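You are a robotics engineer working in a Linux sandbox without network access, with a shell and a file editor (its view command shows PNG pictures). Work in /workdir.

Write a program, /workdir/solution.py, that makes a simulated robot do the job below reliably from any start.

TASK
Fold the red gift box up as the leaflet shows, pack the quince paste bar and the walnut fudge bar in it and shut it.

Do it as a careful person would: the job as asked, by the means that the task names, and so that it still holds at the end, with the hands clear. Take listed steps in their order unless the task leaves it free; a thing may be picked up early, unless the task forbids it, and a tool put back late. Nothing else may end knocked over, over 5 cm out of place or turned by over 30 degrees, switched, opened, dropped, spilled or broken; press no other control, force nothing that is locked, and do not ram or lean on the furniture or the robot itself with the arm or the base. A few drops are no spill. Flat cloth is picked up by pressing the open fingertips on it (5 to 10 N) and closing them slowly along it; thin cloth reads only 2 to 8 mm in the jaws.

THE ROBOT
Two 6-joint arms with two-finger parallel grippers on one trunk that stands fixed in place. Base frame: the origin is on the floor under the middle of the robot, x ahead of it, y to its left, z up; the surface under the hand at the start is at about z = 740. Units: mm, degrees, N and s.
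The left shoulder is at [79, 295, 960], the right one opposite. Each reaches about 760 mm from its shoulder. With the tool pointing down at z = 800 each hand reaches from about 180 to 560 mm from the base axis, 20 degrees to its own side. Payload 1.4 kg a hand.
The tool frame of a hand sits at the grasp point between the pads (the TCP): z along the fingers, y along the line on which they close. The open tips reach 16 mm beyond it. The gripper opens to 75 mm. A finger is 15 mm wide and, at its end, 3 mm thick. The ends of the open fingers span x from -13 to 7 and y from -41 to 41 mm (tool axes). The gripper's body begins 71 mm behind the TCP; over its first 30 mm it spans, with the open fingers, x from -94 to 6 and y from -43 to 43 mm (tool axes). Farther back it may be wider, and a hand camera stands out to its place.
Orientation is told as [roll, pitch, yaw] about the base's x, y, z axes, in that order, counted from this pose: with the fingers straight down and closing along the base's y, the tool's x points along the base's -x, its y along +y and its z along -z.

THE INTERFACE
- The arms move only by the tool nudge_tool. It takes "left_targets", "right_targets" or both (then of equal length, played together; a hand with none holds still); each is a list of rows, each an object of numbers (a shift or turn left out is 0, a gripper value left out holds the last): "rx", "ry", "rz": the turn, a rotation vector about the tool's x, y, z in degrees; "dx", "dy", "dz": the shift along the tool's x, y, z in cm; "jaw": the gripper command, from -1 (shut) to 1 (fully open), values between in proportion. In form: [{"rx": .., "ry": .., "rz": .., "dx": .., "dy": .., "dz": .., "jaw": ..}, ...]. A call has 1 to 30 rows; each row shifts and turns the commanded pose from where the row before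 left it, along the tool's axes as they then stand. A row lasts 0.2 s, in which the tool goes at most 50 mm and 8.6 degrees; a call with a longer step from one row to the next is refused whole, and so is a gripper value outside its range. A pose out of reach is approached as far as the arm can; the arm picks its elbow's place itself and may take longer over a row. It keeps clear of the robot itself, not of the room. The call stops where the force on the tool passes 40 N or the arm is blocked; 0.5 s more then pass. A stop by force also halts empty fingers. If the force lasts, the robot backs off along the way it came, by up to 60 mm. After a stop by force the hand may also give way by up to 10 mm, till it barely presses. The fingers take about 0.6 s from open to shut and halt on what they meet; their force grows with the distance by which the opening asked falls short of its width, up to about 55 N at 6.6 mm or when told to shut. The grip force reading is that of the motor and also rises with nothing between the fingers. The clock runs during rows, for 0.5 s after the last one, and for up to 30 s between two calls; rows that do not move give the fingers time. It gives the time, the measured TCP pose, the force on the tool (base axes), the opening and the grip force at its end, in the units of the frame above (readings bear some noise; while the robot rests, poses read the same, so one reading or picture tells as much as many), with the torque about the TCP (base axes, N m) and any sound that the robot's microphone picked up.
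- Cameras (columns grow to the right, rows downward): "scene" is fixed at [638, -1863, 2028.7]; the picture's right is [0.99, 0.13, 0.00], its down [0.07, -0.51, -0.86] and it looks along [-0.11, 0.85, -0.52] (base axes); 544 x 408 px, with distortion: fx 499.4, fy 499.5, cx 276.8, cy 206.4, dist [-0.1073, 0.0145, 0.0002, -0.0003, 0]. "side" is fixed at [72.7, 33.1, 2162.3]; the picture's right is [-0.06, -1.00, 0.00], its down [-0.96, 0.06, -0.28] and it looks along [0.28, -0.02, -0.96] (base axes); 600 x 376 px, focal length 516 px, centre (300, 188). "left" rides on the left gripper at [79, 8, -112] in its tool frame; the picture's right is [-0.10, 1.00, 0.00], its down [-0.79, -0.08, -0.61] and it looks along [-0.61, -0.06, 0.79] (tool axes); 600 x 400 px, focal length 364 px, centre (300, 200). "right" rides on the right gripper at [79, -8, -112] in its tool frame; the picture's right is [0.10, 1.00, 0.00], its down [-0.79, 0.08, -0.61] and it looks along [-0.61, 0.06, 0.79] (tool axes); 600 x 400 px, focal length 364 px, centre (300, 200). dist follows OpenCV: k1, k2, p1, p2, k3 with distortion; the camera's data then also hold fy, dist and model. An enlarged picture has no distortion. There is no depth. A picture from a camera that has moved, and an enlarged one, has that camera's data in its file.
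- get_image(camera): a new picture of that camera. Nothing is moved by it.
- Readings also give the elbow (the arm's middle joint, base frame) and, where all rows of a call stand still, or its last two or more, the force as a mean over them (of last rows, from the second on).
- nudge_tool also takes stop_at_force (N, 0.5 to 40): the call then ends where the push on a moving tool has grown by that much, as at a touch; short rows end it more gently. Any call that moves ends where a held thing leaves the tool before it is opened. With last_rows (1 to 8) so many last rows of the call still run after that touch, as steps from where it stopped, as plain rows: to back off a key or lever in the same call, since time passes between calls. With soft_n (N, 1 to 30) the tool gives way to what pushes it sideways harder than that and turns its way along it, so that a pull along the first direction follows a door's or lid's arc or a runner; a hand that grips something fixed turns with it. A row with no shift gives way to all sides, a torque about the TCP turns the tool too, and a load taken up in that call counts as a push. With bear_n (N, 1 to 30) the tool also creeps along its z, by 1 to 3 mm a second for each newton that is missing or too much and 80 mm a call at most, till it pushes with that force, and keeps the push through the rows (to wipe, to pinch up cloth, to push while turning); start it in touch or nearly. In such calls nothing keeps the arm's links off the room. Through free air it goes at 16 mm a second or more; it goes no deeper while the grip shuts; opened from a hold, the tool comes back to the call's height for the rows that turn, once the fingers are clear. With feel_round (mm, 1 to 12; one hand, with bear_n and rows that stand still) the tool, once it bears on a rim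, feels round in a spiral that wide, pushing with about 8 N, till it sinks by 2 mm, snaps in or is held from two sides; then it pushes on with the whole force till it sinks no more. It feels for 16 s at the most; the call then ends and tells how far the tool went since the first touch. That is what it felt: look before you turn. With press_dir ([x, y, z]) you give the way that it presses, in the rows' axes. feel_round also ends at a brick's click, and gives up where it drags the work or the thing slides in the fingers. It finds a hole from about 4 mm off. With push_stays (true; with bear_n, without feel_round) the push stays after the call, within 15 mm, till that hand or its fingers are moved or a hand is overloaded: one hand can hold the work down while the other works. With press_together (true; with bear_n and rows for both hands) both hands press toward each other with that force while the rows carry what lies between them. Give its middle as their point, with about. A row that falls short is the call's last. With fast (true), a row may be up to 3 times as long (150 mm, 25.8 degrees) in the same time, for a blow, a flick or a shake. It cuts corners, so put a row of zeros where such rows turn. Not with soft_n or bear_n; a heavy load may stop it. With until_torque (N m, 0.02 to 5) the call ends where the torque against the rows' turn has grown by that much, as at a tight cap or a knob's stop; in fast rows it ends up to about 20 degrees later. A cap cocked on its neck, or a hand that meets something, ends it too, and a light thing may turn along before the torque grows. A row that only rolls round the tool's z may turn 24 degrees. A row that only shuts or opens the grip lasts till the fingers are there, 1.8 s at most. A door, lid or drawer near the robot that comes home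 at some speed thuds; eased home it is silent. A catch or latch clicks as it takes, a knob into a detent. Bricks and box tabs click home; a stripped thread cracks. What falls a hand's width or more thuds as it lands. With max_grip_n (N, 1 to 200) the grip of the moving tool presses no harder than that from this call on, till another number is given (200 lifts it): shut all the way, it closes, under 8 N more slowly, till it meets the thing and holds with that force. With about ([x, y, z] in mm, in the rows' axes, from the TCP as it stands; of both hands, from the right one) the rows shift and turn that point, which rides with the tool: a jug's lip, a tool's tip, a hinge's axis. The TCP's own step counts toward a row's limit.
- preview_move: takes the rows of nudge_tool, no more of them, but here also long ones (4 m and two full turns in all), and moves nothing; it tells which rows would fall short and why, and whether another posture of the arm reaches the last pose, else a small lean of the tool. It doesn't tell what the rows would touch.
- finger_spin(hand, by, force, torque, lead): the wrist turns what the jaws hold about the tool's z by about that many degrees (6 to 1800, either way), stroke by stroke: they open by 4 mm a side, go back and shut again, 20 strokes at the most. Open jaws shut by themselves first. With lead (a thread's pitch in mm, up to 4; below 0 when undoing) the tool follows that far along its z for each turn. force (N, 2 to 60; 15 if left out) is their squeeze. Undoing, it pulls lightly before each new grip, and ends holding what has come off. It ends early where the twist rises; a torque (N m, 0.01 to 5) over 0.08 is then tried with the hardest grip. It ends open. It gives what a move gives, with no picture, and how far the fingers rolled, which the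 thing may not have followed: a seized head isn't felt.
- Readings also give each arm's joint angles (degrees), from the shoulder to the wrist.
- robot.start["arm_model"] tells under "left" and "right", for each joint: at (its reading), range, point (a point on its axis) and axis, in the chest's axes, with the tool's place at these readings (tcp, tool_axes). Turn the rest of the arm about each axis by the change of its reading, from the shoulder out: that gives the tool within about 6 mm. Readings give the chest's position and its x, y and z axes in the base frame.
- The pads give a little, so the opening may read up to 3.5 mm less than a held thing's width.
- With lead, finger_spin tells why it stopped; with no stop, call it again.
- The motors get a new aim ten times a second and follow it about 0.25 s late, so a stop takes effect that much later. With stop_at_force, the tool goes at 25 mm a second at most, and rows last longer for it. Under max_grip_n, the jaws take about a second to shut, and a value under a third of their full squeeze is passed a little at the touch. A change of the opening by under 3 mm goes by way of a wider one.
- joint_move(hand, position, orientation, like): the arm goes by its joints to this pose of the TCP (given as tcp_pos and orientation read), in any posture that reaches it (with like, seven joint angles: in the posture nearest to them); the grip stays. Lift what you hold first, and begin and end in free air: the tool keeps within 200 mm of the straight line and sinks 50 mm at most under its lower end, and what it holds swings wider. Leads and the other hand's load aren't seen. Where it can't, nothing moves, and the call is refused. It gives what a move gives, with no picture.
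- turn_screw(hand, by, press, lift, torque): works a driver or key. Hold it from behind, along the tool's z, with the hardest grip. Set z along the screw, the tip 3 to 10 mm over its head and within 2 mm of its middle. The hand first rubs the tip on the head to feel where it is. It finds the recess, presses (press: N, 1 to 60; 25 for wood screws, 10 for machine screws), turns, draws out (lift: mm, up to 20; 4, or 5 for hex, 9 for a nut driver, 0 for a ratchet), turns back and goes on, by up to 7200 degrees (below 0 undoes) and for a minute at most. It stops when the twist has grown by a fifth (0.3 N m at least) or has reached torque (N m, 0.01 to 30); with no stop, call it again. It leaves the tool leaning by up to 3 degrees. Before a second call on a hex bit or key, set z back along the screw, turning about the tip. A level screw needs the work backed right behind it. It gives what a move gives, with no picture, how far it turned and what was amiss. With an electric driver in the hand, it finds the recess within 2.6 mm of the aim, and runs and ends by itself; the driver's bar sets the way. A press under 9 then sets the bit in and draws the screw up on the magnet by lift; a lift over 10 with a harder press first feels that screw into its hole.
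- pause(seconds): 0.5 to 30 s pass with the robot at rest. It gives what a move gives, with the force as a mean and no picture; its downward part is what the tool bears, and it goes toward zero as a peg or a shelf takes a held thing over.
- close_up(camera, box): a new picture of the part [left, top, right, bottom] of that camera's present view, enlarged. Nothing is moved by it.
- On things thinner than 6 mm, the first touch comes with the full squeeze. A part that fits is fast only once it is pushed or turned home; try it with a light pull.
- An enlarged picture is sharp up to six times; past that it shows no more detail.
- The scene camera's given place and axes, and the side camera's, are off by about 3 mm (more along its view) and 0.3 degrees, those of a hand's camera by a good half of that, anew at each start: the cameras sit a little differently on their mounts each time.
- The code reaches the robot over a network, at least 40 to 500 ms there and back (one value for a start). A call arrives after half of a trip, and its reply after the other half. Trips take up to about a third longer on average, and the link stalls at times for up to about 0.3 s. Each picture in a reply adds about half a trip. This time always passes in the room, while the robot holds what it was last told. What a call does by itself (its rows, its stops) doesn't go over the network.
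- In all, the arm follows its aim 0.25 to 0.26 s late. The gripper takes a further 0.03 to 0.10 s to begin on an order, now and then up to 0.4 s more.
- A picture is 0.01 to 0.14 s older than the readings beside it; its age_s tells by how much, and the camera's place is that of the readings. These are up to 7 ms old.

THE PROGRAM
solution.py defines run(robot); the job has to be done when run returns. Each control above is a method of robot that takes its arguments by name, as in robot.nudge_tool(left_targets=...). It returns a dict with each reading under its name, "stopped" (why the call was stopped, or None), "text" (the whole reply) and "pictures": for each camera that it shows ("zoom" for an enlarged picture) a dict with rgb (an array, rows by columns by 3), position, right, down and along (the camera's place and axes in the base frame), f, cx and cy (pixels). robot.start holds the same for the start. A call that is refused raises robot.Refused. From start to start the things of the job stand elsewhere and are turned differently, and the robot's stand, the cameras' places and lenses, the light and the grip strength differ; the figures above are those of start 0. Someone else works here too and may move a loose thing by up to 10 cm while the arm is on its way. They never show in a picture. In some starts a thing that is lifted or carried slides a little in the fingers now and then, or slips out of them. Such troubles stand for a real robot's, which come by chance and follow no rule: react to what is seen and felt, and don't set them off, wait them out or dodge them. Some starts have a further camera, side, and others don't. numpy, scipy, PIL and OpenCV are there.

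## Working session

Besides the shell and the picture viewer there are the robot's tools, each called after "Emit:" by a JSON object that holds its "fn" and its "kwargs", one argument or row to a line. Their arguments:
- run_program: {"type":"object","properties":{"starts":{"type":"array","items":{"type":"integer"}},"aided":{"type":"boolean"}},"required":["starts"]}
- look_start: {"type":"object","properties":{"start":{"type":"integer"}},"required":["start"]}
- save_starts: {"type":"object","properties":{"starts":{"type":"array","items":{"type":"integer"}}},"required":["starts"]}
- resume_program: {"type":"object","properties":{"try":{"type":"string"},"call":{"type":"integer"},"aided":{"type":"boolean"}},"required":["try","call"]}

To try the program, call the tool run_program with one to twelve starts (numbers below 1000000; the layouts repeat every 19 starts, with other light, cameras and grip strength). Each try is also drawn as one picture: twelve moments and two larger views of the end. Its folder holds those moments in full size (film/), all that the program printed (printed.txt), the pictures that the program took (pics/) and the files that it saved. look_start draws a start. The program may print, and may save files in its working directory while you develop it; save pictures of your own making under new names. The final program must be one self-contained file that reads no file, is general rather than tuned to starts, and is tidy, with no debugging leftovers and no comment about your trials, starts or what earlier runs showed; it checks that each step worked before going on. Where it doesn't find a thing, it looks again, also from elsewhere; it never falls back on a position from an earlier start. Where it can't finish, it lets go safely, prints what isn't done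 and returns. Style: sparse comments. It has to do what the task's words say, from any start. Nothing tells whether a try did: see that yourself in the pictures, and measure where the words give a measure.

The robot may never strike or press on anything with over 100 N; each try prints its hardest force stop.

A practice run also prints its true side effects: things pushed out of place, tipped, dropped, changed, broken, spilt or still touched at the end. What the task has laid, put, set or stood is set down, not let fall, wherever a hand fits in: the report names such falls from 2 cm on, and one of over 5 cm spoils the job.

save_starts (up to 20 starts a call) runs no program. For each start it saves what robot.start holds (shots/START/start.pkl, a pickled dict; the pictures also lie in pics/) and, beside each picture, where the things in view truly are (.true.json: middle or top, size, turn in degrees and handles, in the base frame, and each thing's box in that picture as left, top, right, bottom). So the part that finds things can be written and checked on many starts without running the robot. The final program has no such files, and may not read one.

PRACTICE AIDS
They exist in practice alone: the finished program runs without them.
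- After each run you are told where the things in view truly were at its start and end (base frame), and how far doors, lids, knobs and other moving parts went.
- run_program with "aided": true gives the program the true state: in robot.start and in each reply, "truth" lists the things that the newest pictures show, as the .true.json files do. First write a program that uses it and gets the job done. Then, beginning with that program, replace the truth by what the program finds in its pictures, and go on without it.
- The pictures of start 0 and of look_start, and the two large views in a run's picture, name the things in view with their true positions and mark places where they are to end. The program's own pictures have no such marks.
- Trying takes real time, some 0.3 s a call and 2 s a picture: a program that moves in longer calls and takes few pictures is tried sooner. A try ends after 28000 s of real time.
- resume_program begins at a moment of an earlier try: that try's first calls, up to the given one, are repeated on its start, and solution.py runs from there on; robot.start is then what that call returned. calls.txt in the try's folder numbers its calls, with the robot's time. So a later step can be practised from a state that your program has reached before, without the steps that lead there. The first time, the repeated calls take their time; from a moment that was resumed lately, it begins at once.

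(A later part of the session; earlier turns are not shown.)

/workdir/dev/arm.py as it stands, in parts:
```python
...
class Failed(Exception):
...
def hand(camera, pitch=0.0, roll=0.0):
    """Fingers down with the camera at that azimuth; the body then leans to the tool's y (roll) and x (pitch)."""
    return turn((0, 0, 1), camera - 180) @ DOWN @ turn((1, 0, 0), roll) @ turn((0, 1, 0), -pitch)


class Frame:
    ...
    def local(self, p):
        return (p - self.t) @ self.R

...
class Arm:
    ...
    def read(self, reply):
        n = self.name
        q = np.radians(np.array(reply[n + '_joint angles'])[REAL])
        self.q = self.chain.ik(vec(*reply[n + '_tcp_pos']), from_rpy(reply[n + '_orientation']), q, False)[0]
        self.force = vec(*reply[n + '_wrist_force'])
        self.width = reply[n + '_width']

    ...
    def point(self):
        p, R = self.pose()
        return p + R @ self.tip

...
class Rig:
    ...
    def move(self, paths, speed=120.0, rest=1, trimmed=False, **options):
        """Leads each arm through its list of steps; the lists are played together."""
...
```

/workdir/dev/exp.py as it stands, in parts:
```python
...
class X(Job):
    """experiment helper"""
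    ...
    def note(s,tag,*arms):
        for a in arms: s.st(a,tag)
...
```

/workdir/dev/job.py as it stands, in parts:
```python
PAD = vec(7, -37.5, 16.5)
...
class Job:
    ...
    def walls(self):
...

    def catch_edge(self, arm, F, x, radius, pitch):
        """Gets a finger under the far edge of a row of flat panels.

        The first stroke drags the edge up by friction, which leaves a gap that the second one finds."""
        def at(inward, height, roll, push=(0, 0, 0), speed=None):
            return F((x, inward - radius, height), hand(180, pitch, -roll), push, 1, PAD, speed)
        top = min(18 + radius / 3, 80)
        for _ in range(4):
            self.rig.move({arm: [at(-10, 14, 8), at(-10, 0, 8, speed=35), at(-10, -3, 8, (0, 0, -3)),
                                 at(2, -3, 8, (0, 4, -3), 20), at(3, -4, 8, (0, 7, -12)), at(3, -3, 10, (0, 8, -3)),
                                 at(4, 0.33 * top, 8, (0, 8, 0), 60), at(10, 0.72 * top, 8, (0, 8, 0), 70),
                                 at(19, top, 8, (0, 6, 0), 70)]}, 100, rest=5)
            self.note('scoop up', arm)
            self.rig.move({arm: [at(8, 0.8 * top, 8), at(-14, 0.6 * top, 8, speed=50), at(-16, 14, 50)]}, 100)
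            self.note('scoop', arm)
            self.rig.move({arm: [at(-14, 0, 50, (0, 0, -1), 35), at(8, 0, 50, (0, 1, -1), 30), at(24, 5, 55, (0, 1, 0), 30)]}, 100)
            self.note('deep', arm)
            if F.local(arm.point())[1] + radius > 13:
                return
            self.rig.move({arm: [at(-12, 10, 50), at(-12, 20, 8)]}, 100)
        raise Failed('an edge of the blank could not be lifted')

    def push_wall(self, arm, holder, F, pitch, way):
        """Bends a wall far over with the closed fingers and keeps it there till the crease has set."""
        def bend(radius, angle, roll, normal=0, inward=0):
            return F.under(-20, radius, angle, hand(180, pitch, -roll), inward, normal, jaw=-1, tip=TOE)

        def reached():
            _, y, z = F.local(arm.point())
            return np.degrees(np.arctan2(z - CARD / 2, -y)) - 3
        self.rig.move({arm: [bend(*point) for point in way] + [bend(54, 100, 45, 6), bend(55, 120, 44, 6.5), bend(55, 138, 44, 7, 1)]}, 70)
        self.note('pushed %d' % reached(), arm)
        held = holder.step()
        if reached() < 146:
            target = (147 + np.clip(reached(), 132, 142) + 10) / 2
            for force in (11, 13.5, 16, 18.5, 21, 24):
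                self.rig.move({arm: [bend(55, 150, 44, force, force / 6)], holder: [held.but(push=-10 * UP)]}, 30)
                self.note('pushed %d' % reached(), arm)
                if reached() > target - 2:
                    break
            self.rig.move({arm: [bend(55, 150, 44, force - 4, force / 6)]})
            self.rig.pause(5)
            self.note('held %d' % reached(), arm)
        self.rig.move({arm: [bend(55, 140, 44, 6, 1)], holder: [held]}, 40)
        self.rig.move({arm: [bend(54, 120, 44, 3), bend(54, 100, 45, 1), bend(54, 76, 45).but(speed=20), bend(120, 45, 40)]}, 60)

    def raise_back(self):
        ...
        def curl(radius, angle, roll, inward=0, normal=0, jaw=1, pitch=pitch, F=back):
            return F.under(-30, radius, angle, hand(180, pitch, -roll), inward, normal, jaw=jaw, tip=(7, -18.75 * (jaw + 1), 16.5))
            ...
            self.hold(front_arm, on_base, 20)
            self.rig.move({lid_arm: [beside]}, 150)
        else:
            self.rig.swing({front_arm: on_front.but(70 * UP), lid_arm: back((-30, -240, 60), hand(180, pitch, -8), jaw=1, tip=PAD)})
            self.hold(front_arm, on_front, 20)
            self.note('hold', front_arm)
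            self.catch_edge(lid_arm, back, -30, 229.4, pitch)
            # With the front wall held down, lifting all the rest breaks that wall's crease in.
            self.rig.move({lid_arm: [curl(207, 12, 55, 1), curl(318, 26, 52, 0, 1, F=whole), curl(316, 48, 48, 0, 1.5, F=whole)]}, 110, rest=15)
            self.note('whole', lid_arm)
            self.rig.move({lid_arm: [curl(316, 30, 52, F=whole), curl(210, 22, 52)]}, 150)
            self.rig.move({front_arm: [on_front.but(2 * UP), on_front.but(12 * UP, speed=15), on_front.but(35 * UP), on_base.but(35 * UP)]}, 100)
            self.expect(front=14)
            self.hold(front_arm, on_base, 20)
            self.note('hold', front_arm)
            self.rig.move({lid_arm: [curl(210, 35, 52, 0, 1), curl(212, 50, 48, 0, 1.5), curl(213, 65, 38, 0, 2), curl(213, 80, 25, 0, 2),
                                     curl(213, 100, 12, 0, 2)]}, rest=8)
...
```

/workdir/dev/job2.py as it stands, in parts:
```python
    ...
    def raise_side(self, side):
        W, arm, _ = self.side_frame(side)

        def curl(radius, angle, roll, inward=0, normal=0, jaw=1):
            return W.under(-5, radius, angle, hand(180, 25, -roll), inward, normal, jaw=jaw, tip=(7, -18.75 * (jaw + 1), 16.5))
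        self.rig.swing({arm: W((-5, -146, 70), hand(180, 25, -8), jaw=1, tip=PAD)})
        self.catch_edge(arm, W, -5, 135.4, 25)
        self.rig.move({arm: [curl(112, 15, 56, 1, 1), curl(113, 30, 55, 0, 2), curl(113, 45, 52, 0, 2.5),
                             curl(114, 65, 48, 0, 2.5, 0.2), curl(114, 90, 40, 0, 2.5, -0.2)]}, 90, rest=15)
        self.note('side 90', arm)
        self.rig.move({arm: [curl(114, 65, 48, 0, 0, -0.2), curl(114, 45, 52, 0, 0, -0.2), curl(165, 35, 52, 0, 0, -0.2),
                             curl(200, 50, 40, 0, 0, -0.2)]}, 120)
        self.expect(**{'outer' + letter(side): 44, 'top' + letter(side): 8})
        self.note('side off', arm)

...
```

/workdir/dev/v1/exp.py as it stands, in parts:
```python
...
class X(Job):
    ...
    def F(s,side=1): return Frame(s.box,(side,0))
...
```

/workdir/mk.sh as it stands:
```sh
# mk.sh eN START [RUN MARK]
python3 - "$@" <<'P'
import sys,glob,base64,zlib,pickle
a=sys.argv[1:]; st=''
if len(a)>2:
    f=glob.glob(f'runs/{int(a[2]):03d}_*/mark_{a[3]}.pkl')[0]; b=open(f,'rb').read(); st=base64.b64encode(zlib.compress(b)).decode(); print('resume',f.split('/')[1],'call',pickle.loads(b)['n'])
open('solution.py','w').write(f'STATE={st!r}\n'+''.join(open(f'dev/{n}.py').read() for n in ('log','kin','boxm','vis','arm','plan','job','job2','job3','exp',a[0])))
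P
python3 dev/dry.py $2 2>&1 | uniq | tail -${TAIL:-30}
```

```bash
cd /workdir; cut -c1-200 runs/043_*/printed.txt | head -30; head -4 runs/075_start0/printed.txt | sed -E "s/, '[a-zA-Z]+': -?0.0//g"; head -2 runs/075_start14/printed.txt | sed -E "s/, '[a-zA-Z]+': -?0.0//g"; grep MARK runs/075*/printed.txt; ls runs/075_start0 runs/075_start0/film
```

```text
pitch 25
hold r 42 tip (-36 -74 -3) err (6 2 3) rot (-1 -1 0) F (-2 -4 27) w0.0 |  box 443,-34,741 -19 0
scoop up l 43 tip (-31 274 43) err (-3 0 2) rot (1 1 0) F (-1 6 -2) w75.1 | back=5 lid=7 tuck=2.2 box 443,-33,742 -19 0
scoop l 44 tip (-38 292 31) err (3 1 1) rot (0 0 0) F (-5 -1 0) w75.1 | tuck=1.3 box 443,-33,742 -19 0
catch l 45 tip (-29 276 8) err (-6 4 1) rot (0 1 0) F (0 5 -3) w75.1 | back=0.8 lid=1.0 tuck=1.2 box 443,-33,742 -19 0
whole l 47 tip (-35 164 237) err (2 4 -2) rot (1 -1 0) F (1 2 -2) w75.1 | outerL=4 front=35 back=12 lid=10 outerR=3 tuck=3 box 440,-43,773 -19 35
whole down l 48 tip (-35 253 73) err (0 -2 6) rot (-1 0 0) F (-1 -1 2) w75.1 | outerL=2.9 front=13 back=1.2 lid=1.7 outerR=2.7 tuck=1.8 box 443,-35,754 -19 13
free r 49 tip (-28 -12 37) err (1 1 1) rot (0 0 0) F (0 1 2) w0.0 | outerL=0.9 front=13 back=1.1 lid=1.6 outerR=0.9 tuck=1.7 box 439,-37,754 -20 13
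hold r 50 tip (-26 -11 -2) err (-2 -4 2) rot (-2 2 0) F (-1 -6 21) w0.0 | outerL=0.7 front=13 back=13 lid=10 outerR=0.7 tuck=3 box 441,-34,741 -20 0
curl top l 51 tip (-34 14 209) err (5 5 2) rot (0 -1 0) F (-6 3 -3) w75.1 | outerL=0.7 front=13 back=93 lid=10 outerR=0.7 tuck=4 box 441,-34,741 -20 0
curl off l 52 tip (-35 170 28) err (0 2 -1) rot (0 -1 0) F (-5 -4 2) w0.0 | outerL=0.7 front=13 back=43 lid=0.8 outerR=0.7 tuck=1.4 box 441,-34,741 -20 0
MARK curl 52
pushed l 53 tip (-24 17 33) err (5 -4 5) rot (0 -1 -1) F (-4 6 8) w0.0 | bearL=-4 front=13 back=137 lid=-5 tuck=1.4 bearR=-4 box 441,-34,741 -20 0
pushed l 54 tip (-24 17 32) err (6 -5 4) rot (0 -1 -1) F (-5 7 9) w0.0 | bearL=-6 front=13 back=138 lid=-6 tuck=1.4 bearR=-6 box 441,-34,741 -20 0
held l 55 tip (-24 16 32) err (5 -5 5) rot (0 -1 -1) F (-6 7 9) w0.0 | bearL=-8 front=13 back=139 lid=-7 tuck=1.4 bearR=-8 box 441,-34,741 -20 0
back off l 57 tip (-27 140 80) err (4 0 5) rot (0 -1 0) F (1 0 -2) w0.0 | bearL=-0.9 front=13 back=79 tuck=-1.3 bearR=-0.9 box 441,-34,741 -20 0
MARK back 57
hold l 62 tip (-37 23 -2) err (3 2 1) rot (0 0 1) F (-2 -1 25) w0.0 | bearL=-0.9 front=13 back=79 tuck=-1.3 bearR=-0.9 box 441,-34,741 -20 0
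pushed r 63 tip (-20 -15 36) err (2 4 3) rot (1 -1 0) F (-1 -6 7) w0.0 | fearL=-5 bearL=-0.9 front=138 back=79 fearR=-5 tuck=-1.3 bearR=-0.9 box 441,-34,741 -20 0
pushed r 64 tip (-20 -13 34) err (2 4 3) rot (1 -1 0) F (-1 -8 8) w0.0 | fearL=-10 bearL=-0.9 front=140 back=79 fearR=-10 tuck=-1.3 bearR=-0.9 box 441,-34,741 -20 0
held r 65 tip (-20 -13 33) err (2 3 4) rot (1 -1 0) F (-2 -7 8) w0.0 | fearL=-13 bearL=-0.9 front=141 back=79 fearR=-13 tuck=-1.3 bearR=-0.9 box 441,-34,741 -20 0
front off r 67 tip (-21 -142 81) err (8 2 4) rot (1 -2 0) F (-1 1 -2) w0.0 | fearL=-0.6 bearL=-0.9 front=83 back=78 fearR=-0.6 tuck=-1.3 bearR=-0.9 box 441,-33,741 -20 0
MARK walls 67
around l 69 tip (-46 -61 47) err (1 2 1) rot (1 0 0) F (0 0 2) w56.4 | fearL=-0.6 bearL=-0.9 front=83 back=78 fearR=-0.6 tuck=-1.3 bearR=-0.9 box 441,-33,741 -20 0
gripped l 70 tip (-47 -54 47) err (2 2 1) rot (1 0 0) F (-2 0 3) w2.6 | fearL=-0.6 bearL=-0.9 front=91 back=76 fearR=-0.6 tuck=-1.3 bearR=-0.9 box 439,-40,741 -20 0
turned l 71 tip (-46 -56 47) err (-2 0 1) rot (0 0 1) F (3 2 3) w2.6 | fearL=-0.6 bearL=-0.9 front=90 back=75 fearR=-0.6 tuck=-1.3 bearR=-0.9 box 406,-4,741 -91 0
let go l 72 tip (-49 -59 131) err (1 3 -1) rot (1 0 1) F (-1 -2 -2) w48.4 | fearL=-0.6 bearL=-0.9 front=83 back=75 fearR=-0.6 tuck=-1.3 bearR=-0.9 box 406,-4,741 -91 0
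MARK A 72
real time 247.4 calls 72
== no pose left [15, 103, 0]
no sight right [52, 66, 45]
cal {'x': np.float64(430.0147988413013), 'y': np.float64(108.72032358857177), 'yaw': np.float64(160.99502301927254)} ([435.0, 115.0, 741.0], 162.0, 0) [1.8 1.1 1.4 1.7 1.3 1.9 0.9 1.3 1.4 0.6] [[1.23, 0.96, -0.72, -1.25, 0.1, 0.12, -6.63, 3.02, 4.35, 0.12, -0.99, -0.02, 2.1, 0.07, -1.93, -0.17, 0.05, 0.04], [-2.01, 0.77, -0.13, 4.54, -2.04, 1.79, 7.42, -2.02, -3.11, -0.13, -0.85, 0.13, 2.29, 0.63, -1.08, -0.15, -0.09, -0.09]]
cal {'x': np.float64(434.9921844812235), 'y': np.float64(114.99780738355402), 'yaw': np.float64(161.9441402592861)} [1.8 1.1 1.4 1.7 1.3 1.9 0.9 1.3 1.4 0.6] [[0.31, 0.97, -0.73, -1.25, 0.1, 0.13, -4.71, 3.22, 4.25, 0.14, -0.99, 0.0, 2.09, 0.06, -1.92, -0.17, 0.05, 0.04], [-1.42, 0.76, -0.15, 4.56, -2.04, 1.77, 17.22, 0.29, -3.27, -0.14, -0.83, 0.46, 2.26, 0.57, -1.04, -0.17, -0.09, -0.08]]
cal {'x': np.float64(478.3060243439587), 'y': np.float64(198.40340193869957), 'yaw': np.float64(-68.281656036666)} ([474.0, 206.0, 741.0], -67.0, 0) [2.  0.9 1.5 1.1 0.8 1.  2.1 0.7 1.5 1.1 1.  0.9] [[1.0, 0.65, -0.34, -3.59, -1.48, 1.21, -7.68, 6.03, 3.8, 0.2, -0.7, -0.08, 0.28, 1.44, 0.63, -0.13, 0.01, -0.06], [-1.8, 1.09, -0.96, 4.04, -1.56, -0.03, 7.0, -4.82, -2.56, -0.55, -0.36, 0.25, 2.51, 0.92, -3.44, -0.32, -0.03, -0.07]]
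cal {'x': np.float64(474.00041791576643), 'y': np.float64(205.99875499922229), 'yaw': np.float64(-67.06084828770217)} [2.  0.9 1.5 1.1 0.8 1.  2.1 0.7 1.5 1.1 1.  0.9] [[0.06, 0.65, -0.33, -3.6, -1.48, 1.21, -12.67, 6.19, 3.77, 0.21, -0.7, 0.19, 0.29, 1.44, 0.6, -0.13, 0.01, -0.06], [-0.85, 1.07, -0.95, 4.05, -1.56, -0.04, 12.0, -4.2, -2.55, -0.54, -0.36, 0.52, 2.52, 0.89, -3.41, -0.33, -0.03, -0.07]]
runs/075_start0/printed.txt:MARK cal 26 t 59.3 real 77
runs/075_start0/printed.txt:MARK room 36 t 83.6 real 102
runs/075_start0/printed.txt:MARK S 43 t 97.2 real 119
runs/075_start14/printed.txt:MARK cal 28 t 64.3 real 84
runs/075_start14/printed.txt:MARK room 48 t 110.8 real 131
runs/075_start14/printed.txt:MARK S 56 t 129.4 real 158
runs/075_start0:
calls.txt
film
film.png
log.pkl
mark_S.pkl
mark_cal.pkl
mark_room.pkl
pics
printed.txt
seen.pkl
solution.py

runs/075_start0/film:
00_0s.png
01_21s.png
02_42s.png
03_66s.png
04_89s.png
05_110s.png
06_133s.png
07_162s.png
08_199s.png
09_241s.png
10_289s.png
11_323s.png
```

```bash
cd /workdir; grep -E "^(scoop|deep|catch)" runs/0[4-6]*/printed.txt | sed -E 's/runs\///; s/_start17\/printed.txt//; s/ (fear|bear|wing)[LR]=[-0-9.]+//g; s/ (front|back|lid|tuck)=[-0-9.]+//g; s/rot \([^)]*\)//' | cut -c1-170 | tail -60
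```

```text
040:scoop up l 50 tip (-28 274 44) err (-2 0 1)  F (0 7 -2) w75.1 | box 442,-33,741 -19 0
040:scoop l 51 tip (-32 292 33) err (2 2 -1)  F (-5 -2 1) w74.6 | box 442,-33,741 -19 0
040:catch l 52 tip (-25 277 10) err (-5 3 -1)  F (-1 4 -2) w74.8 | box 442,-33,741 -19 0
041:scoop up r 43 tip (-32 -116 1) err (4 0 0)  F (3 -2 -3) w74.9 | box 443,-34,741 -19 0
041:scoop r 44 tip (-31 -128 1) err (3 0 1)  F (2 3 -1) w74.8 | box 443,-34,741 -19 0
041:catch r 45 tip (-33 -115 11) err (5 -1 -2)  F (3 -2 -3) w74.9 | box 443,-34,741 -19 0
041:scoop up l 51 tip (-34 274 43) err (-1 0 2)  F (0 7 -2) w75.0 | box 443,-33,741 -19 0
041:scoop l 52 tip (-37 292 32) err (2 1 0)  F (-6 -2 0) w75.0 | box 443,-33,741 -19 0
041:catch l 53 tip (-30 277 10) err (-5 3 -1)  F (2 5 -3) w75.0 | box 443,-33,741 -19 0
042:scoop up r 43 tip (-34 -116 1) err (5 0 0)  F (3 -2 -2) w74.9 | box 443,-34,741 -19 0
042:scoop r 44 tip (-31 -128 1) err (3 -1 1)  F (2 2 -3) w74.8 | box 443,-34,741 -19 0
042:catch r 45 tip (-35 -115 8) err (6 0 1)  F (3 -2 -4) w74.9 | box 443,-34,741 -19 0
042:scoop up l 51 tip (-33 274 43) err (-1 0 2)  F (0 6 -2) w74.9 | box 443,-33,741 -19 0
042:scoop l 52 tip (-37 292 33) err (1 1 0)  F (-6 -1 0) w74.9 | box 443,-33,741 -19 0
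042:catch l 53 tip (-30 271 16) err (-5 9 -7)  F (-4 1 1) w74.9 | box 443,-33,741 -19 0
043:scoop up l 43 tip (-31 274 43) err (-3 0 2)  F (-1 6 -2) w75.1 | box 443,-33,742 -19 0
043:scoop l 44 tip (-38 292 31) err (3 1 1)  F (-5 -1 0) w75.1 | box 443,-33,742 -19 0
043:catch l 45 tip (-29 276 8) err (-6 4 1)  F (0 5 -3) w75.1 | box 443,-33,742 -19 0
045:scoop up r 94 tip (193 -7 48) err (23 6 -3)  F (0 0 -3) w75.2 | outerR=0.8 box 406,-3,741 -92 0
045:scoop r 95 tip (232 -2 31) err (3 1 1)  F (-1 2 -1) w75.2 | outerR=0.7 box 406,-3,741 -92 0
045:catch r 96 tip (219 -3 12) err (3 2 -3)  F (4 3 -1) w75.2 | outerR=3 topR=4 innerR=3 box 406,-3,741 -92 0
045:scoop up l 105 tip (-208 -8 48) err (-6 0 -3)  F (-4 2 -1) w75.0 | innerL=12 topL=12 outerL=10 outerR=44 topR=4 innerR=1.9 box 406,-3,741 -92 0
045:scoop l 106 tip (-230 -8 33) err (-2 -1 -1)  F (1 4 0) w75.0 | innerL=-0.7 topL=-0.7 outerL=0.7 outerR=44 topR=4 innerR=1.9 box 406,-3,741 -92 0
045:catch l 107 tip (-217 -11 10) err (-3 2 -1)  F (-3 4 -1) w75.0 | innerL=2.1 topL=2.4 outerL=2.3 outerR=44 topR=4 innerR=1.9 box 406,-3,741 -92 0
046:scoop up l 101 tip (-209 -32 39) err (-6 16 6)  F (-3 0 -4) w74.5 | innerL=0.5 box 410,-4,741 -94 0
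046:scoop l 102 tip (-231 -18 30) err (-3 0 2)  F (1 3 0) w74.9 | innerL=0.5 box 410,-4,741 -94 0
046:catch l 103 tip (-217 -19 10) err (-4 2 -1)  F (-4 4 -2) w74.9 | innerL=2.0 topL=2.3 outerL=2.8 box 410,-4,741 -94 0
046:deep l 104 tip (-202 -16 6) err (-2 0 0)  F (-3 2 0) w74.9 | innerL=2.6 topL=2.9 outerL=5 box 410,-4,741 -94 0
053:scoop up l 91 tip (-208 -6 46) err (-6 0 -1)  F (-5 1 -1) w75.1 | innerL=13 topL=14 outerL=8 box 423,-3,741 -91 0
053:scoop l 92 tip (-231 -7 30) err (-1 1 2)  F (2 4 -1) w75.1 | outerL=0.8 box 423,-3,741 -91 0
053:catch l 93 tip (-217 -11 10) err (-2 5 -1)  F (-3 4 -1) w75.1 | innerL=1.9 topL=2.2 outerL=2.7 box 423,-3,741 -91 0
053:deep l 94 tip (-201 -9 6) err (-2 3 0)  F (-3 1 2) w75.1 | innerL=2.7 topL=3 outerL=5 box 423,-3,741 -91 0
058:scoop up r 132 tip (209 -8 47) err (5 2 -2)  F (4 0 -2) w75.0 g0 | innerL=100 topL=79 outerL=90 outerR=8 topR=14 innerR=13 box 426,-2,741 -91 0
058:scoop r 133 tip (231 -3 30) err (2 1 2)  F (-2 4 -1) w75.0 g0 | innerL=100 topL=79 outerL=90 outerR=0.7 topR=-0.6 innerR=-0.7 box 426,-2,741 -92 0
058:catch r 134 tip (219 -7 9) err (1 5 0)  F (3 4 -2) w75.0 g0 | innerL=100 topL=79 outerL=90 outerR=2.2 topR=1.9 innerR=1.6 box 426,-2,741 -92 0
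058:deep r 135 tip (220 -9 3) err (-16 1 3)  F (12 -4 9) w75.0 g0 | innerL=100 topL=79 outerL=90 outerR=0.6 topR=1.1 innerR=0.9 box 428,-1,741 -91 0
059:scoop up r 133 tip (209 -6 47) err (6 1 -2)  F (4 -1 -2) w75.1 g0 | innerL=100 topL=79 outerL=90 outerR=8 topR=13 innerR=13 box 426,-2,741 -91 0
059:scoop r 134 tip (232 -6 31) err (2 1 1)  F (-1 2 -2) w75.1 g0 | innerL=100 topL=79 outerL=90 outerR=0.6 topR=-0.6 innerR=-0.7 box 426,-2,741 -91 0
059:catch r 135 tip (219 -10 9) err (1 5 0)  F (3 4 -1) w75.1 g0 | innerL=100 topL=79 outerL=90 outerR=2.3 topR=1.7 innerR=1.5 box 426,-2,741 -91 0
059:deep r 137 tip (190 -9 19) err (5 4 -3)  F (1 -1 2) w75.1 g0 | innerL=100 topL=79 outerL=90 innerR=0.5 box 426,-3,741 -91 0
060:scoop up r 134 tip (178 -9 64) err (25 4 -1)  F (1 0 -2) w75.1 g0 | innerL=100 topL=79 outerL=90 outerR=0.7 topR=0.5 innerR=-1.5 box 426,-2,741 -91 0
060:scoop r 135 tip (239 -4 13) err (0 -1 1)  F (-1 -2 2) w75.1 g0 | innerL=100 topL=79 outerL=90 outerR=0.7 topR=0.5 innerR=-1.5 box 426,-3,741 -91 0
060:deep r 136 tip (221 6 0) err (-21 -12 5)  F (11 0 6) w75.1 g0 | innerL=100 topL=79 outerL=90 outerR=0.5 topR=0.8 innerR=-1.4 box 427,-2,741 -91 0
060:scoop up r 138 tip (189 -8 66) err (14 2 -3)  F (1 1 -1) w75.1 g0 | innerL=100 topL=79 outerL=90 outerR=10 topR=36 innerR=13 box 427,-2,741 -91 0
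060:scoop r 139 tip (240 -2 13) err (0 -4 1)  F (0 -2 1) w75.1 g0 | innerL=100 topL=79 outerL=90 topR=15 innerR=1.2 box 427,-2,741 -91 0
060:deep r 140 tip (196 -9 4) err (3 3 1)  F (1 1 2) w75.1 g0 | innerL=100 topL=79 outerL=90 outerR=0.9 topR=16 innerR=1.6 box 427,-3,741 -91 0
```

View /workdir/runs/075_start0/film.png

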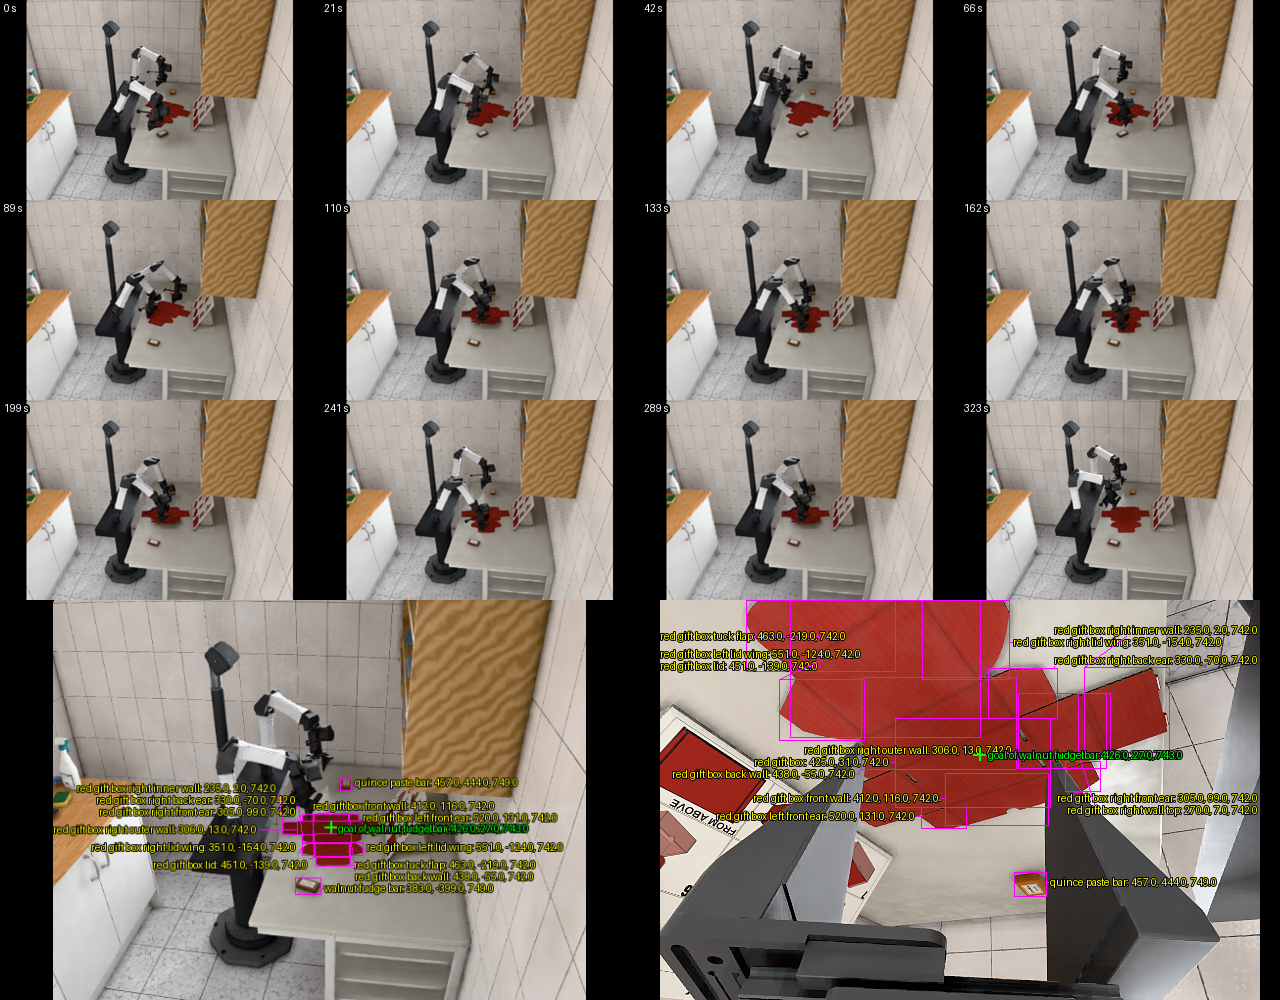

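```bash
cd /workdir; python3 - <<'P'
import re
s=open('dev/job.py').read()
a=s.index('    def catch_edge'); b=s.index('    def push_wall')
s=s[:a]+'''    def catch_edge(self, arm, F, x, radius, pitch):
        """Drags the far edge of a row of flat panels up with the pad of one finger, then rolls that finger under it."""
        def at(inward, height, roll, push=(0, 0, 0), speed=None):
            return F((x, inward - radius, height), hand(180, pitch, -roll), push, 1, PAD, speed)
        for _ in range(5):
            self.rig.move({arm: [at(-10, 14, 8), at(-10, 0, 8, speed=35), at(-10, -3, 8, (0, 0, -3)),
                                 at(2, -3, 8, (0, 4, -3), 20), at(3, -4, 8, (0, 7, -12)), at(3, -3, 10, (0, 8, -3)),
                                 at(4, 20, 10, (0, 8, 0), 45), at(9, 45, 14, (0, 7, 0), 60)]}, 100, rest=2)
            self.note('scoop up', arm)
            if F.local(arm.point())[1] + radius < 23:
                self.rig.move({arm: [at(14, 47, 32, (0, 5, 0)), at(32, 48, 52, (0, 1, 0))]}, 60)
                self.note('under', arm)
                return
            self.rig.move({arm: [at(-12, 35, 8)]}, 100)
        raise Failed('an edge of the blank could not be lifted')

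'''+s[b:]
s=s.replace("[curl(207, 12, 55, 1), curl(318, 26, 52, 0, 1, F=whole)","[curl(207, 15, 54, 1), curl(318, 26, 52, 0, 1, F=whole)")
open('dev/job.py','w').write(s)
s=open('dev/job2.py').read()
s=s.replace("[curl(112, 15, 56, 1, 1), curl(113, 30, 55, 0, 2)","[curl(113, 30, 55, 0, 2)")
open('dev/job2.py','w').write(s)
s=open('mk.sh').read()
s=s.replace("""f'runs/{int(a[2]):03d}_*/mark_{a[3]}.pkl'""","""f'runs/{int(a[2]):03d}_start{a[1]}/mark_{a[3]}.pkl'""")
open('mk.sh','w').write(s)
P
cat > dev/e31.py <<'P'
def go(robot):
    X(robot).walls()
P
cat dev/dry.py; sh mk.sh e31 0 75 S | tail -12
```

```text
"""dry run of solution.py against a kinematic stand-in: prints reach warnings and clearances"""
import pickle,sys,numpy as np,builtins,os
ns={}; exec(open('solution.py').read(),ns); exec(open('dev/geo.py').read(),ns)
st=pickle.load(open(f'shots/{sys.argv[1]}/start.pkl','rb'))
import json,glob
st['truth']=[t for f in glob.glob(f'shots/{sys.argv[1]}/pics/*.true.json') for t in json.load(open(f))['things']]
def where():
    import traceback
    return '/'.join(f'{f.name}:{f.lineno}' if i==0 else f.name for i,f in enumerate([f for f in traceback.extract_stack() if f.filename=='<string>' and f.name not in('g','play','<lambda>','achieve','move')][::-1][:2]))
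class Fake:
    class Refused(Exception): pass
    def __init__(s):
        s.start=st; s.r={k:v for k,v in st.items() if k not in('pictures','truth')}; s.r['text']='heard: click, click'; s.t=0
        s.ch={h:ns['Chain'](st['arm_model'][h],np.array(st['chest position'])) for h in ('left','right')}
        s.pose={h:(np.array(st[h+'_tcp_pos']),ns['from_rpy'](st[h+'_orientation'])) for h in s.ch}; s.q={h:s.ch[h].q0 for h in s.ch}
        s.arms={h:ns['Arm'](h,st) for h in s.ch}
        if ns['STATE']:
            import base64,zlib
            d=pickle.loads(zlib.decompress(base64.b64decode(ns['STATE'])))
            for h in s.ch: s.q[h]=d[h]['aim']; s.put(h,*d[h]['sent']); s.arms[h].cal=d[h]['cal']
    def put(s,h,p,R):
        s.pose[h]=p,R; s.q[h]=s.ch[h].ik(p,R,s.q[h])[0]; q=np.degrees(s.q[h])
        s.r.update({h+'_tcp_pos':list(p),h+'_orientation':list(ns['to_rpy'](R)),h+'_joint angles':list(np.insert(q,2,0))})
    def joint_move(s,hand,position,orientation,**k):
        s.put(hand,np.array(position),ns['from_rpy'](orientation)); return dict(s.r)
    def nudge_tool(s,left_targets=None,right_targets=None,**k):
        m=1e9; worst={}; s.bar={25:1,200:0}.get(k.get('max_grip_n'),getattr(s,'bar',0))
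        for i in range(len(left_targets or right_targets)):
            for h,rows in (('left',left_targets),('right',right_targets)):
                if rows:
                    r=rows[i];p,R=s.pose[h]; s.r[h+'_width']=max(rows[i]['jaw']*37.5+37.5,51 if s.bar else 2.7); s.put(h,p+R@np.array([r.get(k,0) for k in('dx','dy','dz')])*10,R@ns['expm'](np.radians([r.get(k,0) for k in('rx','ry','rz')])))
            for h,rows in (('left',left_targets),('right',right_targets)):
                if rows and 'JOB' in ns:
                    p,R=s.arms[h].true(s.q[h]); P,Lb=ns['cloud'](ns['Step'](p,R,tip=(0,0,0)),rows[i]['jaw'])
                    B=s.arms[h].balls(s.q[h])[-7:]; P=np.vstack([P[::2]]+[b[:3]+b[3]*ns['SPH'][::2] for b in B]); Lb=np.r_[Lb[::2],['arm']*(7*60)]
                    keep=(Lb!='tip')&(P[:,2]<1000); P,Lb=P[keep],Lb[keep]
                    if len(P) and not np.any(ns['JOB'].arms[h=='right'].push):
                      for name,(Rp,t) in ns['JOB'].box.panels().items():
                        near=abs((P-t)@Rp[:,2])<8
                        if near.any():
                            d=ns['panel_dist'](P[near],name,Rp,t)[0]; j=d.argmin()
                            if d[j]<4 and i>1: worst.setdefault((h[0],name,str(Lb[near][j])),i)
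            a,b=[s.arms[h].balls(s.q[h]) for h in s.ch]; a[15:,3]+=12; b[15:,3]+=12; a[:15,3]-=4; b[:15,3]-=4
            m=min(m,(np.linalg.norm(a[:,None,:3]-b[None,:,:3],axis=2)-a[:,None,3]-b[None,:,3]).min()); s.t+=.2
        s.t+=.7
        if worst and os.environ.get('HIT'): builtins.print('call',ns['JOB'].robot.n,where(),'touch',' '.join('/'.join(k)+'@%d'%i for k,i in worst.items()))
        if m<14: builtins.print('ARMS CLOSE',where(),round(m),np.round(s.pose['left'][0]),np.round(s.pose['right'][0]))
        return dict(s.r)
    def get_image(s,camera,**k): s.t+=.3; return dict(stopped=None,pictures={camera:st['pictures'][camera]})
    def close_up(s,camera,**k): s.t+=.3; return dict(stopped=None,pictures={'zoom':st['pictures'][camera]})
    def pause(s,seconds): s.t+=seconds; return dict(s.r)
ns['print']=lambda *a: builtins.print(*a) if (len(sys.argv)>2 or str(a[0]).startswith(('REACH','==','Starting'))) else None
ns['Arm'].pose=lambda s:s.true(s.aim)
ns["DRY"]=True; f=Fake(); os.chdir('/tmp'); ns['run'](f); print('sim time',f.t)
resume 075_start0 call 43
sim time 499.2999999999861
```

Emit:
{"fn": "resume_program", "kwargs": {
  "try": "075_start0",
  "call": 43,
  "aided": true
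}}

```text
start 0: the program ran to its end; ended at 600 s after 174 calls; force stops 0; side effects: none; picture: runs/076_start0/film.png
truly, at the start (base frame, mm): red gift box middle [435.0, 115.0, 741.0], turned 162.0 degrees; quince paste bar middle [457.0, 444.0, 749.0], turned -89.0 degrees; red gift box inside top [434.0, 111.0, 743.0], turned 162.0 degrees; walnut fudge bar middle [436.0, -278.0, 749.0], turned -136.0 degrees; red gift box right front ear middle [358.0, 230.0, 741.0], turned to -0.0 degrees (shut 90.0, open 0.0); red gift box right wall top middle [286.0, 163.0, 741.0], turned to 0.0 degrees (shut 90.0, open 0.0); red gift box right outer wall middle [320.0, 152.0, 741.0], turned to -0.0 degrees (shut 90.0, open 0.0); red gift box right inner wall middle [252.0, 174.0, 741.0], turned to 0.0 degrees (shut 90.0, open 0.0); red gift box front wall middle [462.0, 197.0, 741.0], turned to 0.0 degrees (shut 90.0, open 0.0); red gift box right back ear middle [305.0, 68.0, 741.0], turned to 0.0 degrees (shut 90.0, open 0.0); red gift box back wall middle [408.0, 33.0, 741.0], turned to -0.0 degrees (shut 90.0, open 0.0); red gift box right lid wing middle [286.0, -17.0, 741.0], turned to 0.0 degrees (shut 90.0, open 0.0); red gift box left front ear middle [565.0, 163.0, 741.0], turned to -0.0 degrees (shut 90.0, open 0.0); red gift box left outer wall middle [550.0, 78.0, 741.0], turned to -0.0 degrees (shut 90.0, open 0.0); red gift box lid middle [382.0, -48.0, 741.0], turned to -0.0 degrees (shut 90.0, open 0.0); red gift box left back ear middle [512.0, 1.0, 741.0], turned to 0.0 degrees (shut 90.0, open 0.0)
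truly, at the end (base frame, mm): red gift box middle [428.0, 1.0, 741.0], turned -89.0 degrees; quince paste bar middle [457.0, 444.0, 749.0], turned -89.0 degrees; red gift box inside top [432.0, 1.0, 743.0], turned -89.0 degrees; walnut fudge bar middle [385.0, -399.0, 749.0], turned 163.0 degrees; red gift box left lid wing middle [511.0, 104.0, 854.0], turned to 0.4 degrees (shut 90.0, open 0.0); red gift box right lid wing middle [517.0, -98.0, 854.0], turned to 0.0 degrees (shut 90.0, open 0.0); red gift box left front ear middle [395.0, 84.0, 773.0], turned to 92.6 degrees (shut 90.0, open 0.0); red gift box left inner wall middle [423.0, 191.0, 752.0], turned to 3.6 degrees (shut 90.0, open 0.0); red gift box right front ear middle [399.0, -85.0, 773.0], turned to 90.1 degrees (shut 90.0, open 0.0); red gift box tuck flap middle [537.0, 3.0, 932.0], turned to -0.9 degrees (shut 90.0, open 0.0); red gift box left wall top middle [424.0, 157.0, 742.0], turned to 12.9 degrees (shut 90.0, open 0.0); red gift box left back ear middle [465.0, 88.0, 778.0], turned to 86.3 degrees (shut 90.0, open 0.0); red gift box right inner wall middle [433.0, -192.0, 742.0], turned to -0.0 degrees (shut 90.0, open 0.0); red gift box right back ear middle [470.0, -86.0, 778.0], turned to 83.5 degrees (shut 90.0, open 0.0); red gift box right wall top middle [432.0, -156.0, 742.0], turned to -0.0 degrees (shut 90.0, open 0.0); red gift box left outer wall middle [425.0, 121.0, 742.0], turned to 0.1 degrees (shut 90.0, open 0.0)
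truly, parts that move: red gift box right front ear turns from 90 (shut) to 0 (open) degrees: -0 at the start, -43.3 to 154.3 on the way, 90.1 at the end; red gift box right wall top turns from 90 (shut) to 0 (open) degrees: 0 at the start, 0 to 0 on the way, -0 at the end; red gift box right outer wall turns from 90 (shut) to 0 (open) degrees: -0 at the start, -0 to 3.9 on the way, 0.1 at the end; red gift box right inner wall turns from 90 (shut) to 0 (open) degrees: 0 at the start, 0 to 0 on the way, -0 at the end; red gift box front wall turns from 90 (shut) to 0 (open) degrees: 0 at the start, 0 to 150.8 on the way, 89.3 at the end; red gift box right back ear turns from 90 (shut) to 0 (open) degrees: 0 at the start, -20.1 to 143.7 on the way, 83.5 at the end; red gift box back wall turns from 90 (shut) to 0 (open) degrees: -0 at the start, -0.3 to 143.7 on the way, 74.1 at the end; red gift box right lid wing turns from 90 (shut) to 0 (open) degrees: 0 at the start, 0 to 0 on the way, 0 at the end
bearL=86 wingL=0.6 box 427,0,741 -89 0
scoop up l 180 tip (-184 -9 50) err (-31 4 -5) F (-1 0 -1) w74.8 | fearR=90 front=89 bearR=84 back=75 fearL=93 outerL=13 bearL=86 topL=29 wingL=0.6 innerL=14 box 427,0,741 -89 0
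scoop up l 182 tip (-184 -9 51) err (-31 4 -6) F (0 1 -2) w74.8 | fearR=90 front=89 bearR=84 back=75 fearL=93 outerL=13 bearL=86 topL=29 wingL=0.6 innerL=14 box 427,0,741 -89 0
scoop up l 184 tip (-184 -9 52) err (-30 4 -7) F (0 0 -3) w74.8 | fearR=90 front=89 bearR=84 back=75 fearL=93 outerL=14 bearL=86 topL=28 wingL=0.6 innerL=14 box 427,0,741 -89 0
scoop up l 186 tip (-185 -10 51) err (-30 5 -6) F (0 1 -1) w74.8 | fearR=90 front=89 bearR=84 back=75 fearL=93 outerL=13 bearL=86 topL=29 wingL=0.6 innerL=14 box 427,0,741 -89 0
scoop up l 188 tip (-183 -10 52) err (-31 5 -7) F (-1 0 -3) w74.8 | fearR=90 front=89 bearR=84 back=75 fearL=93 outerL=14 bearL=86 topL=29 wingL=0.6 innerL=14 box 427,0,741 -89 0
Starting over: an edge of the blank could not be lifted
see 194 fearR=90 bearR=84 fearL=93 bearL=86 tuck=-1.0 topL=13 wingL=0.6 innerL=4 box 427,0,741 -89 0
pin r 197 tip (36 -17 -6) err (-1 7 5) F (2 -2 21) w0.0 | fearR=90 front=89 bearR=84 back=75 fearL=93 bearL=86 wingL=0.6 box 427,0,741 -89 0
see 199 fearR=90 front=89 bearR=84 back=75 fearL=93 bearL=86 box 427,0,741 -89 0
back up l 201 tip (-144 -35 186) err (3 4 -1) F (0 0 -2) w0.0 | fearR=90 front=89 bearR=84 back=74 fearL=93 bearL=86 box 428,0,741 -89 0
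scoop up l 203 tip (-184 -10 51) err (-30 4 -6) F (-1 1 -3) w74.8 | fearR=90 front=89 bearR=84 back=74 fearL=93 outerL=13 bearL=86 topL=28 innerL=13 box 428,0,741 -89 0
scoop up l 205 tip (-184 -10 52) err (-31 4 -7) F (0 1 -2) w74.8 | fearR=90 front=89 bearR=84 back=74 fearL=93 outerL=14 bearL=86 topL=29 innerL=14 box 428,0,741 -89 0
scoop up l 207 tip (-183 -11 52) err (-30 5 -7) F (-2 -1 -3) w74.8 | fearR=90 front=89 bearR=84 back=74 fearL=93 outerL=14 bearL=86 topL=28 innerL=13 box 428,1,741 -89 0
scoop up l 209 tip (-183 -11 52) err (-31 5 -7) F (-1 0 -4) w74.8 | fearR=90 front=89 bearR=84 back=74 fearL=93 outerL=14 bearL=86 topL=29 innerL=14 box 428,1,741 -89 0
scoop up l 211 tip (-183 -11 51) err (-31 5 -6) F (-1 1 -3) w74.8 | fearR=90 front=89 bearR=84 back=74 fearL=93 outerL=13 bearL=86 topL=29 innerL=14 box 428,1,741 -89 0
Starting over: an edge of the blank could not be lifted
see 217 fearR=90 bearR=84 fearL=93 bearL=86 tuck=-0.9 topL=13 innerL=4 box 428,1,741 -89 0
== NOT DONE a side wall is not locked
real time 891.0 calls 217
```

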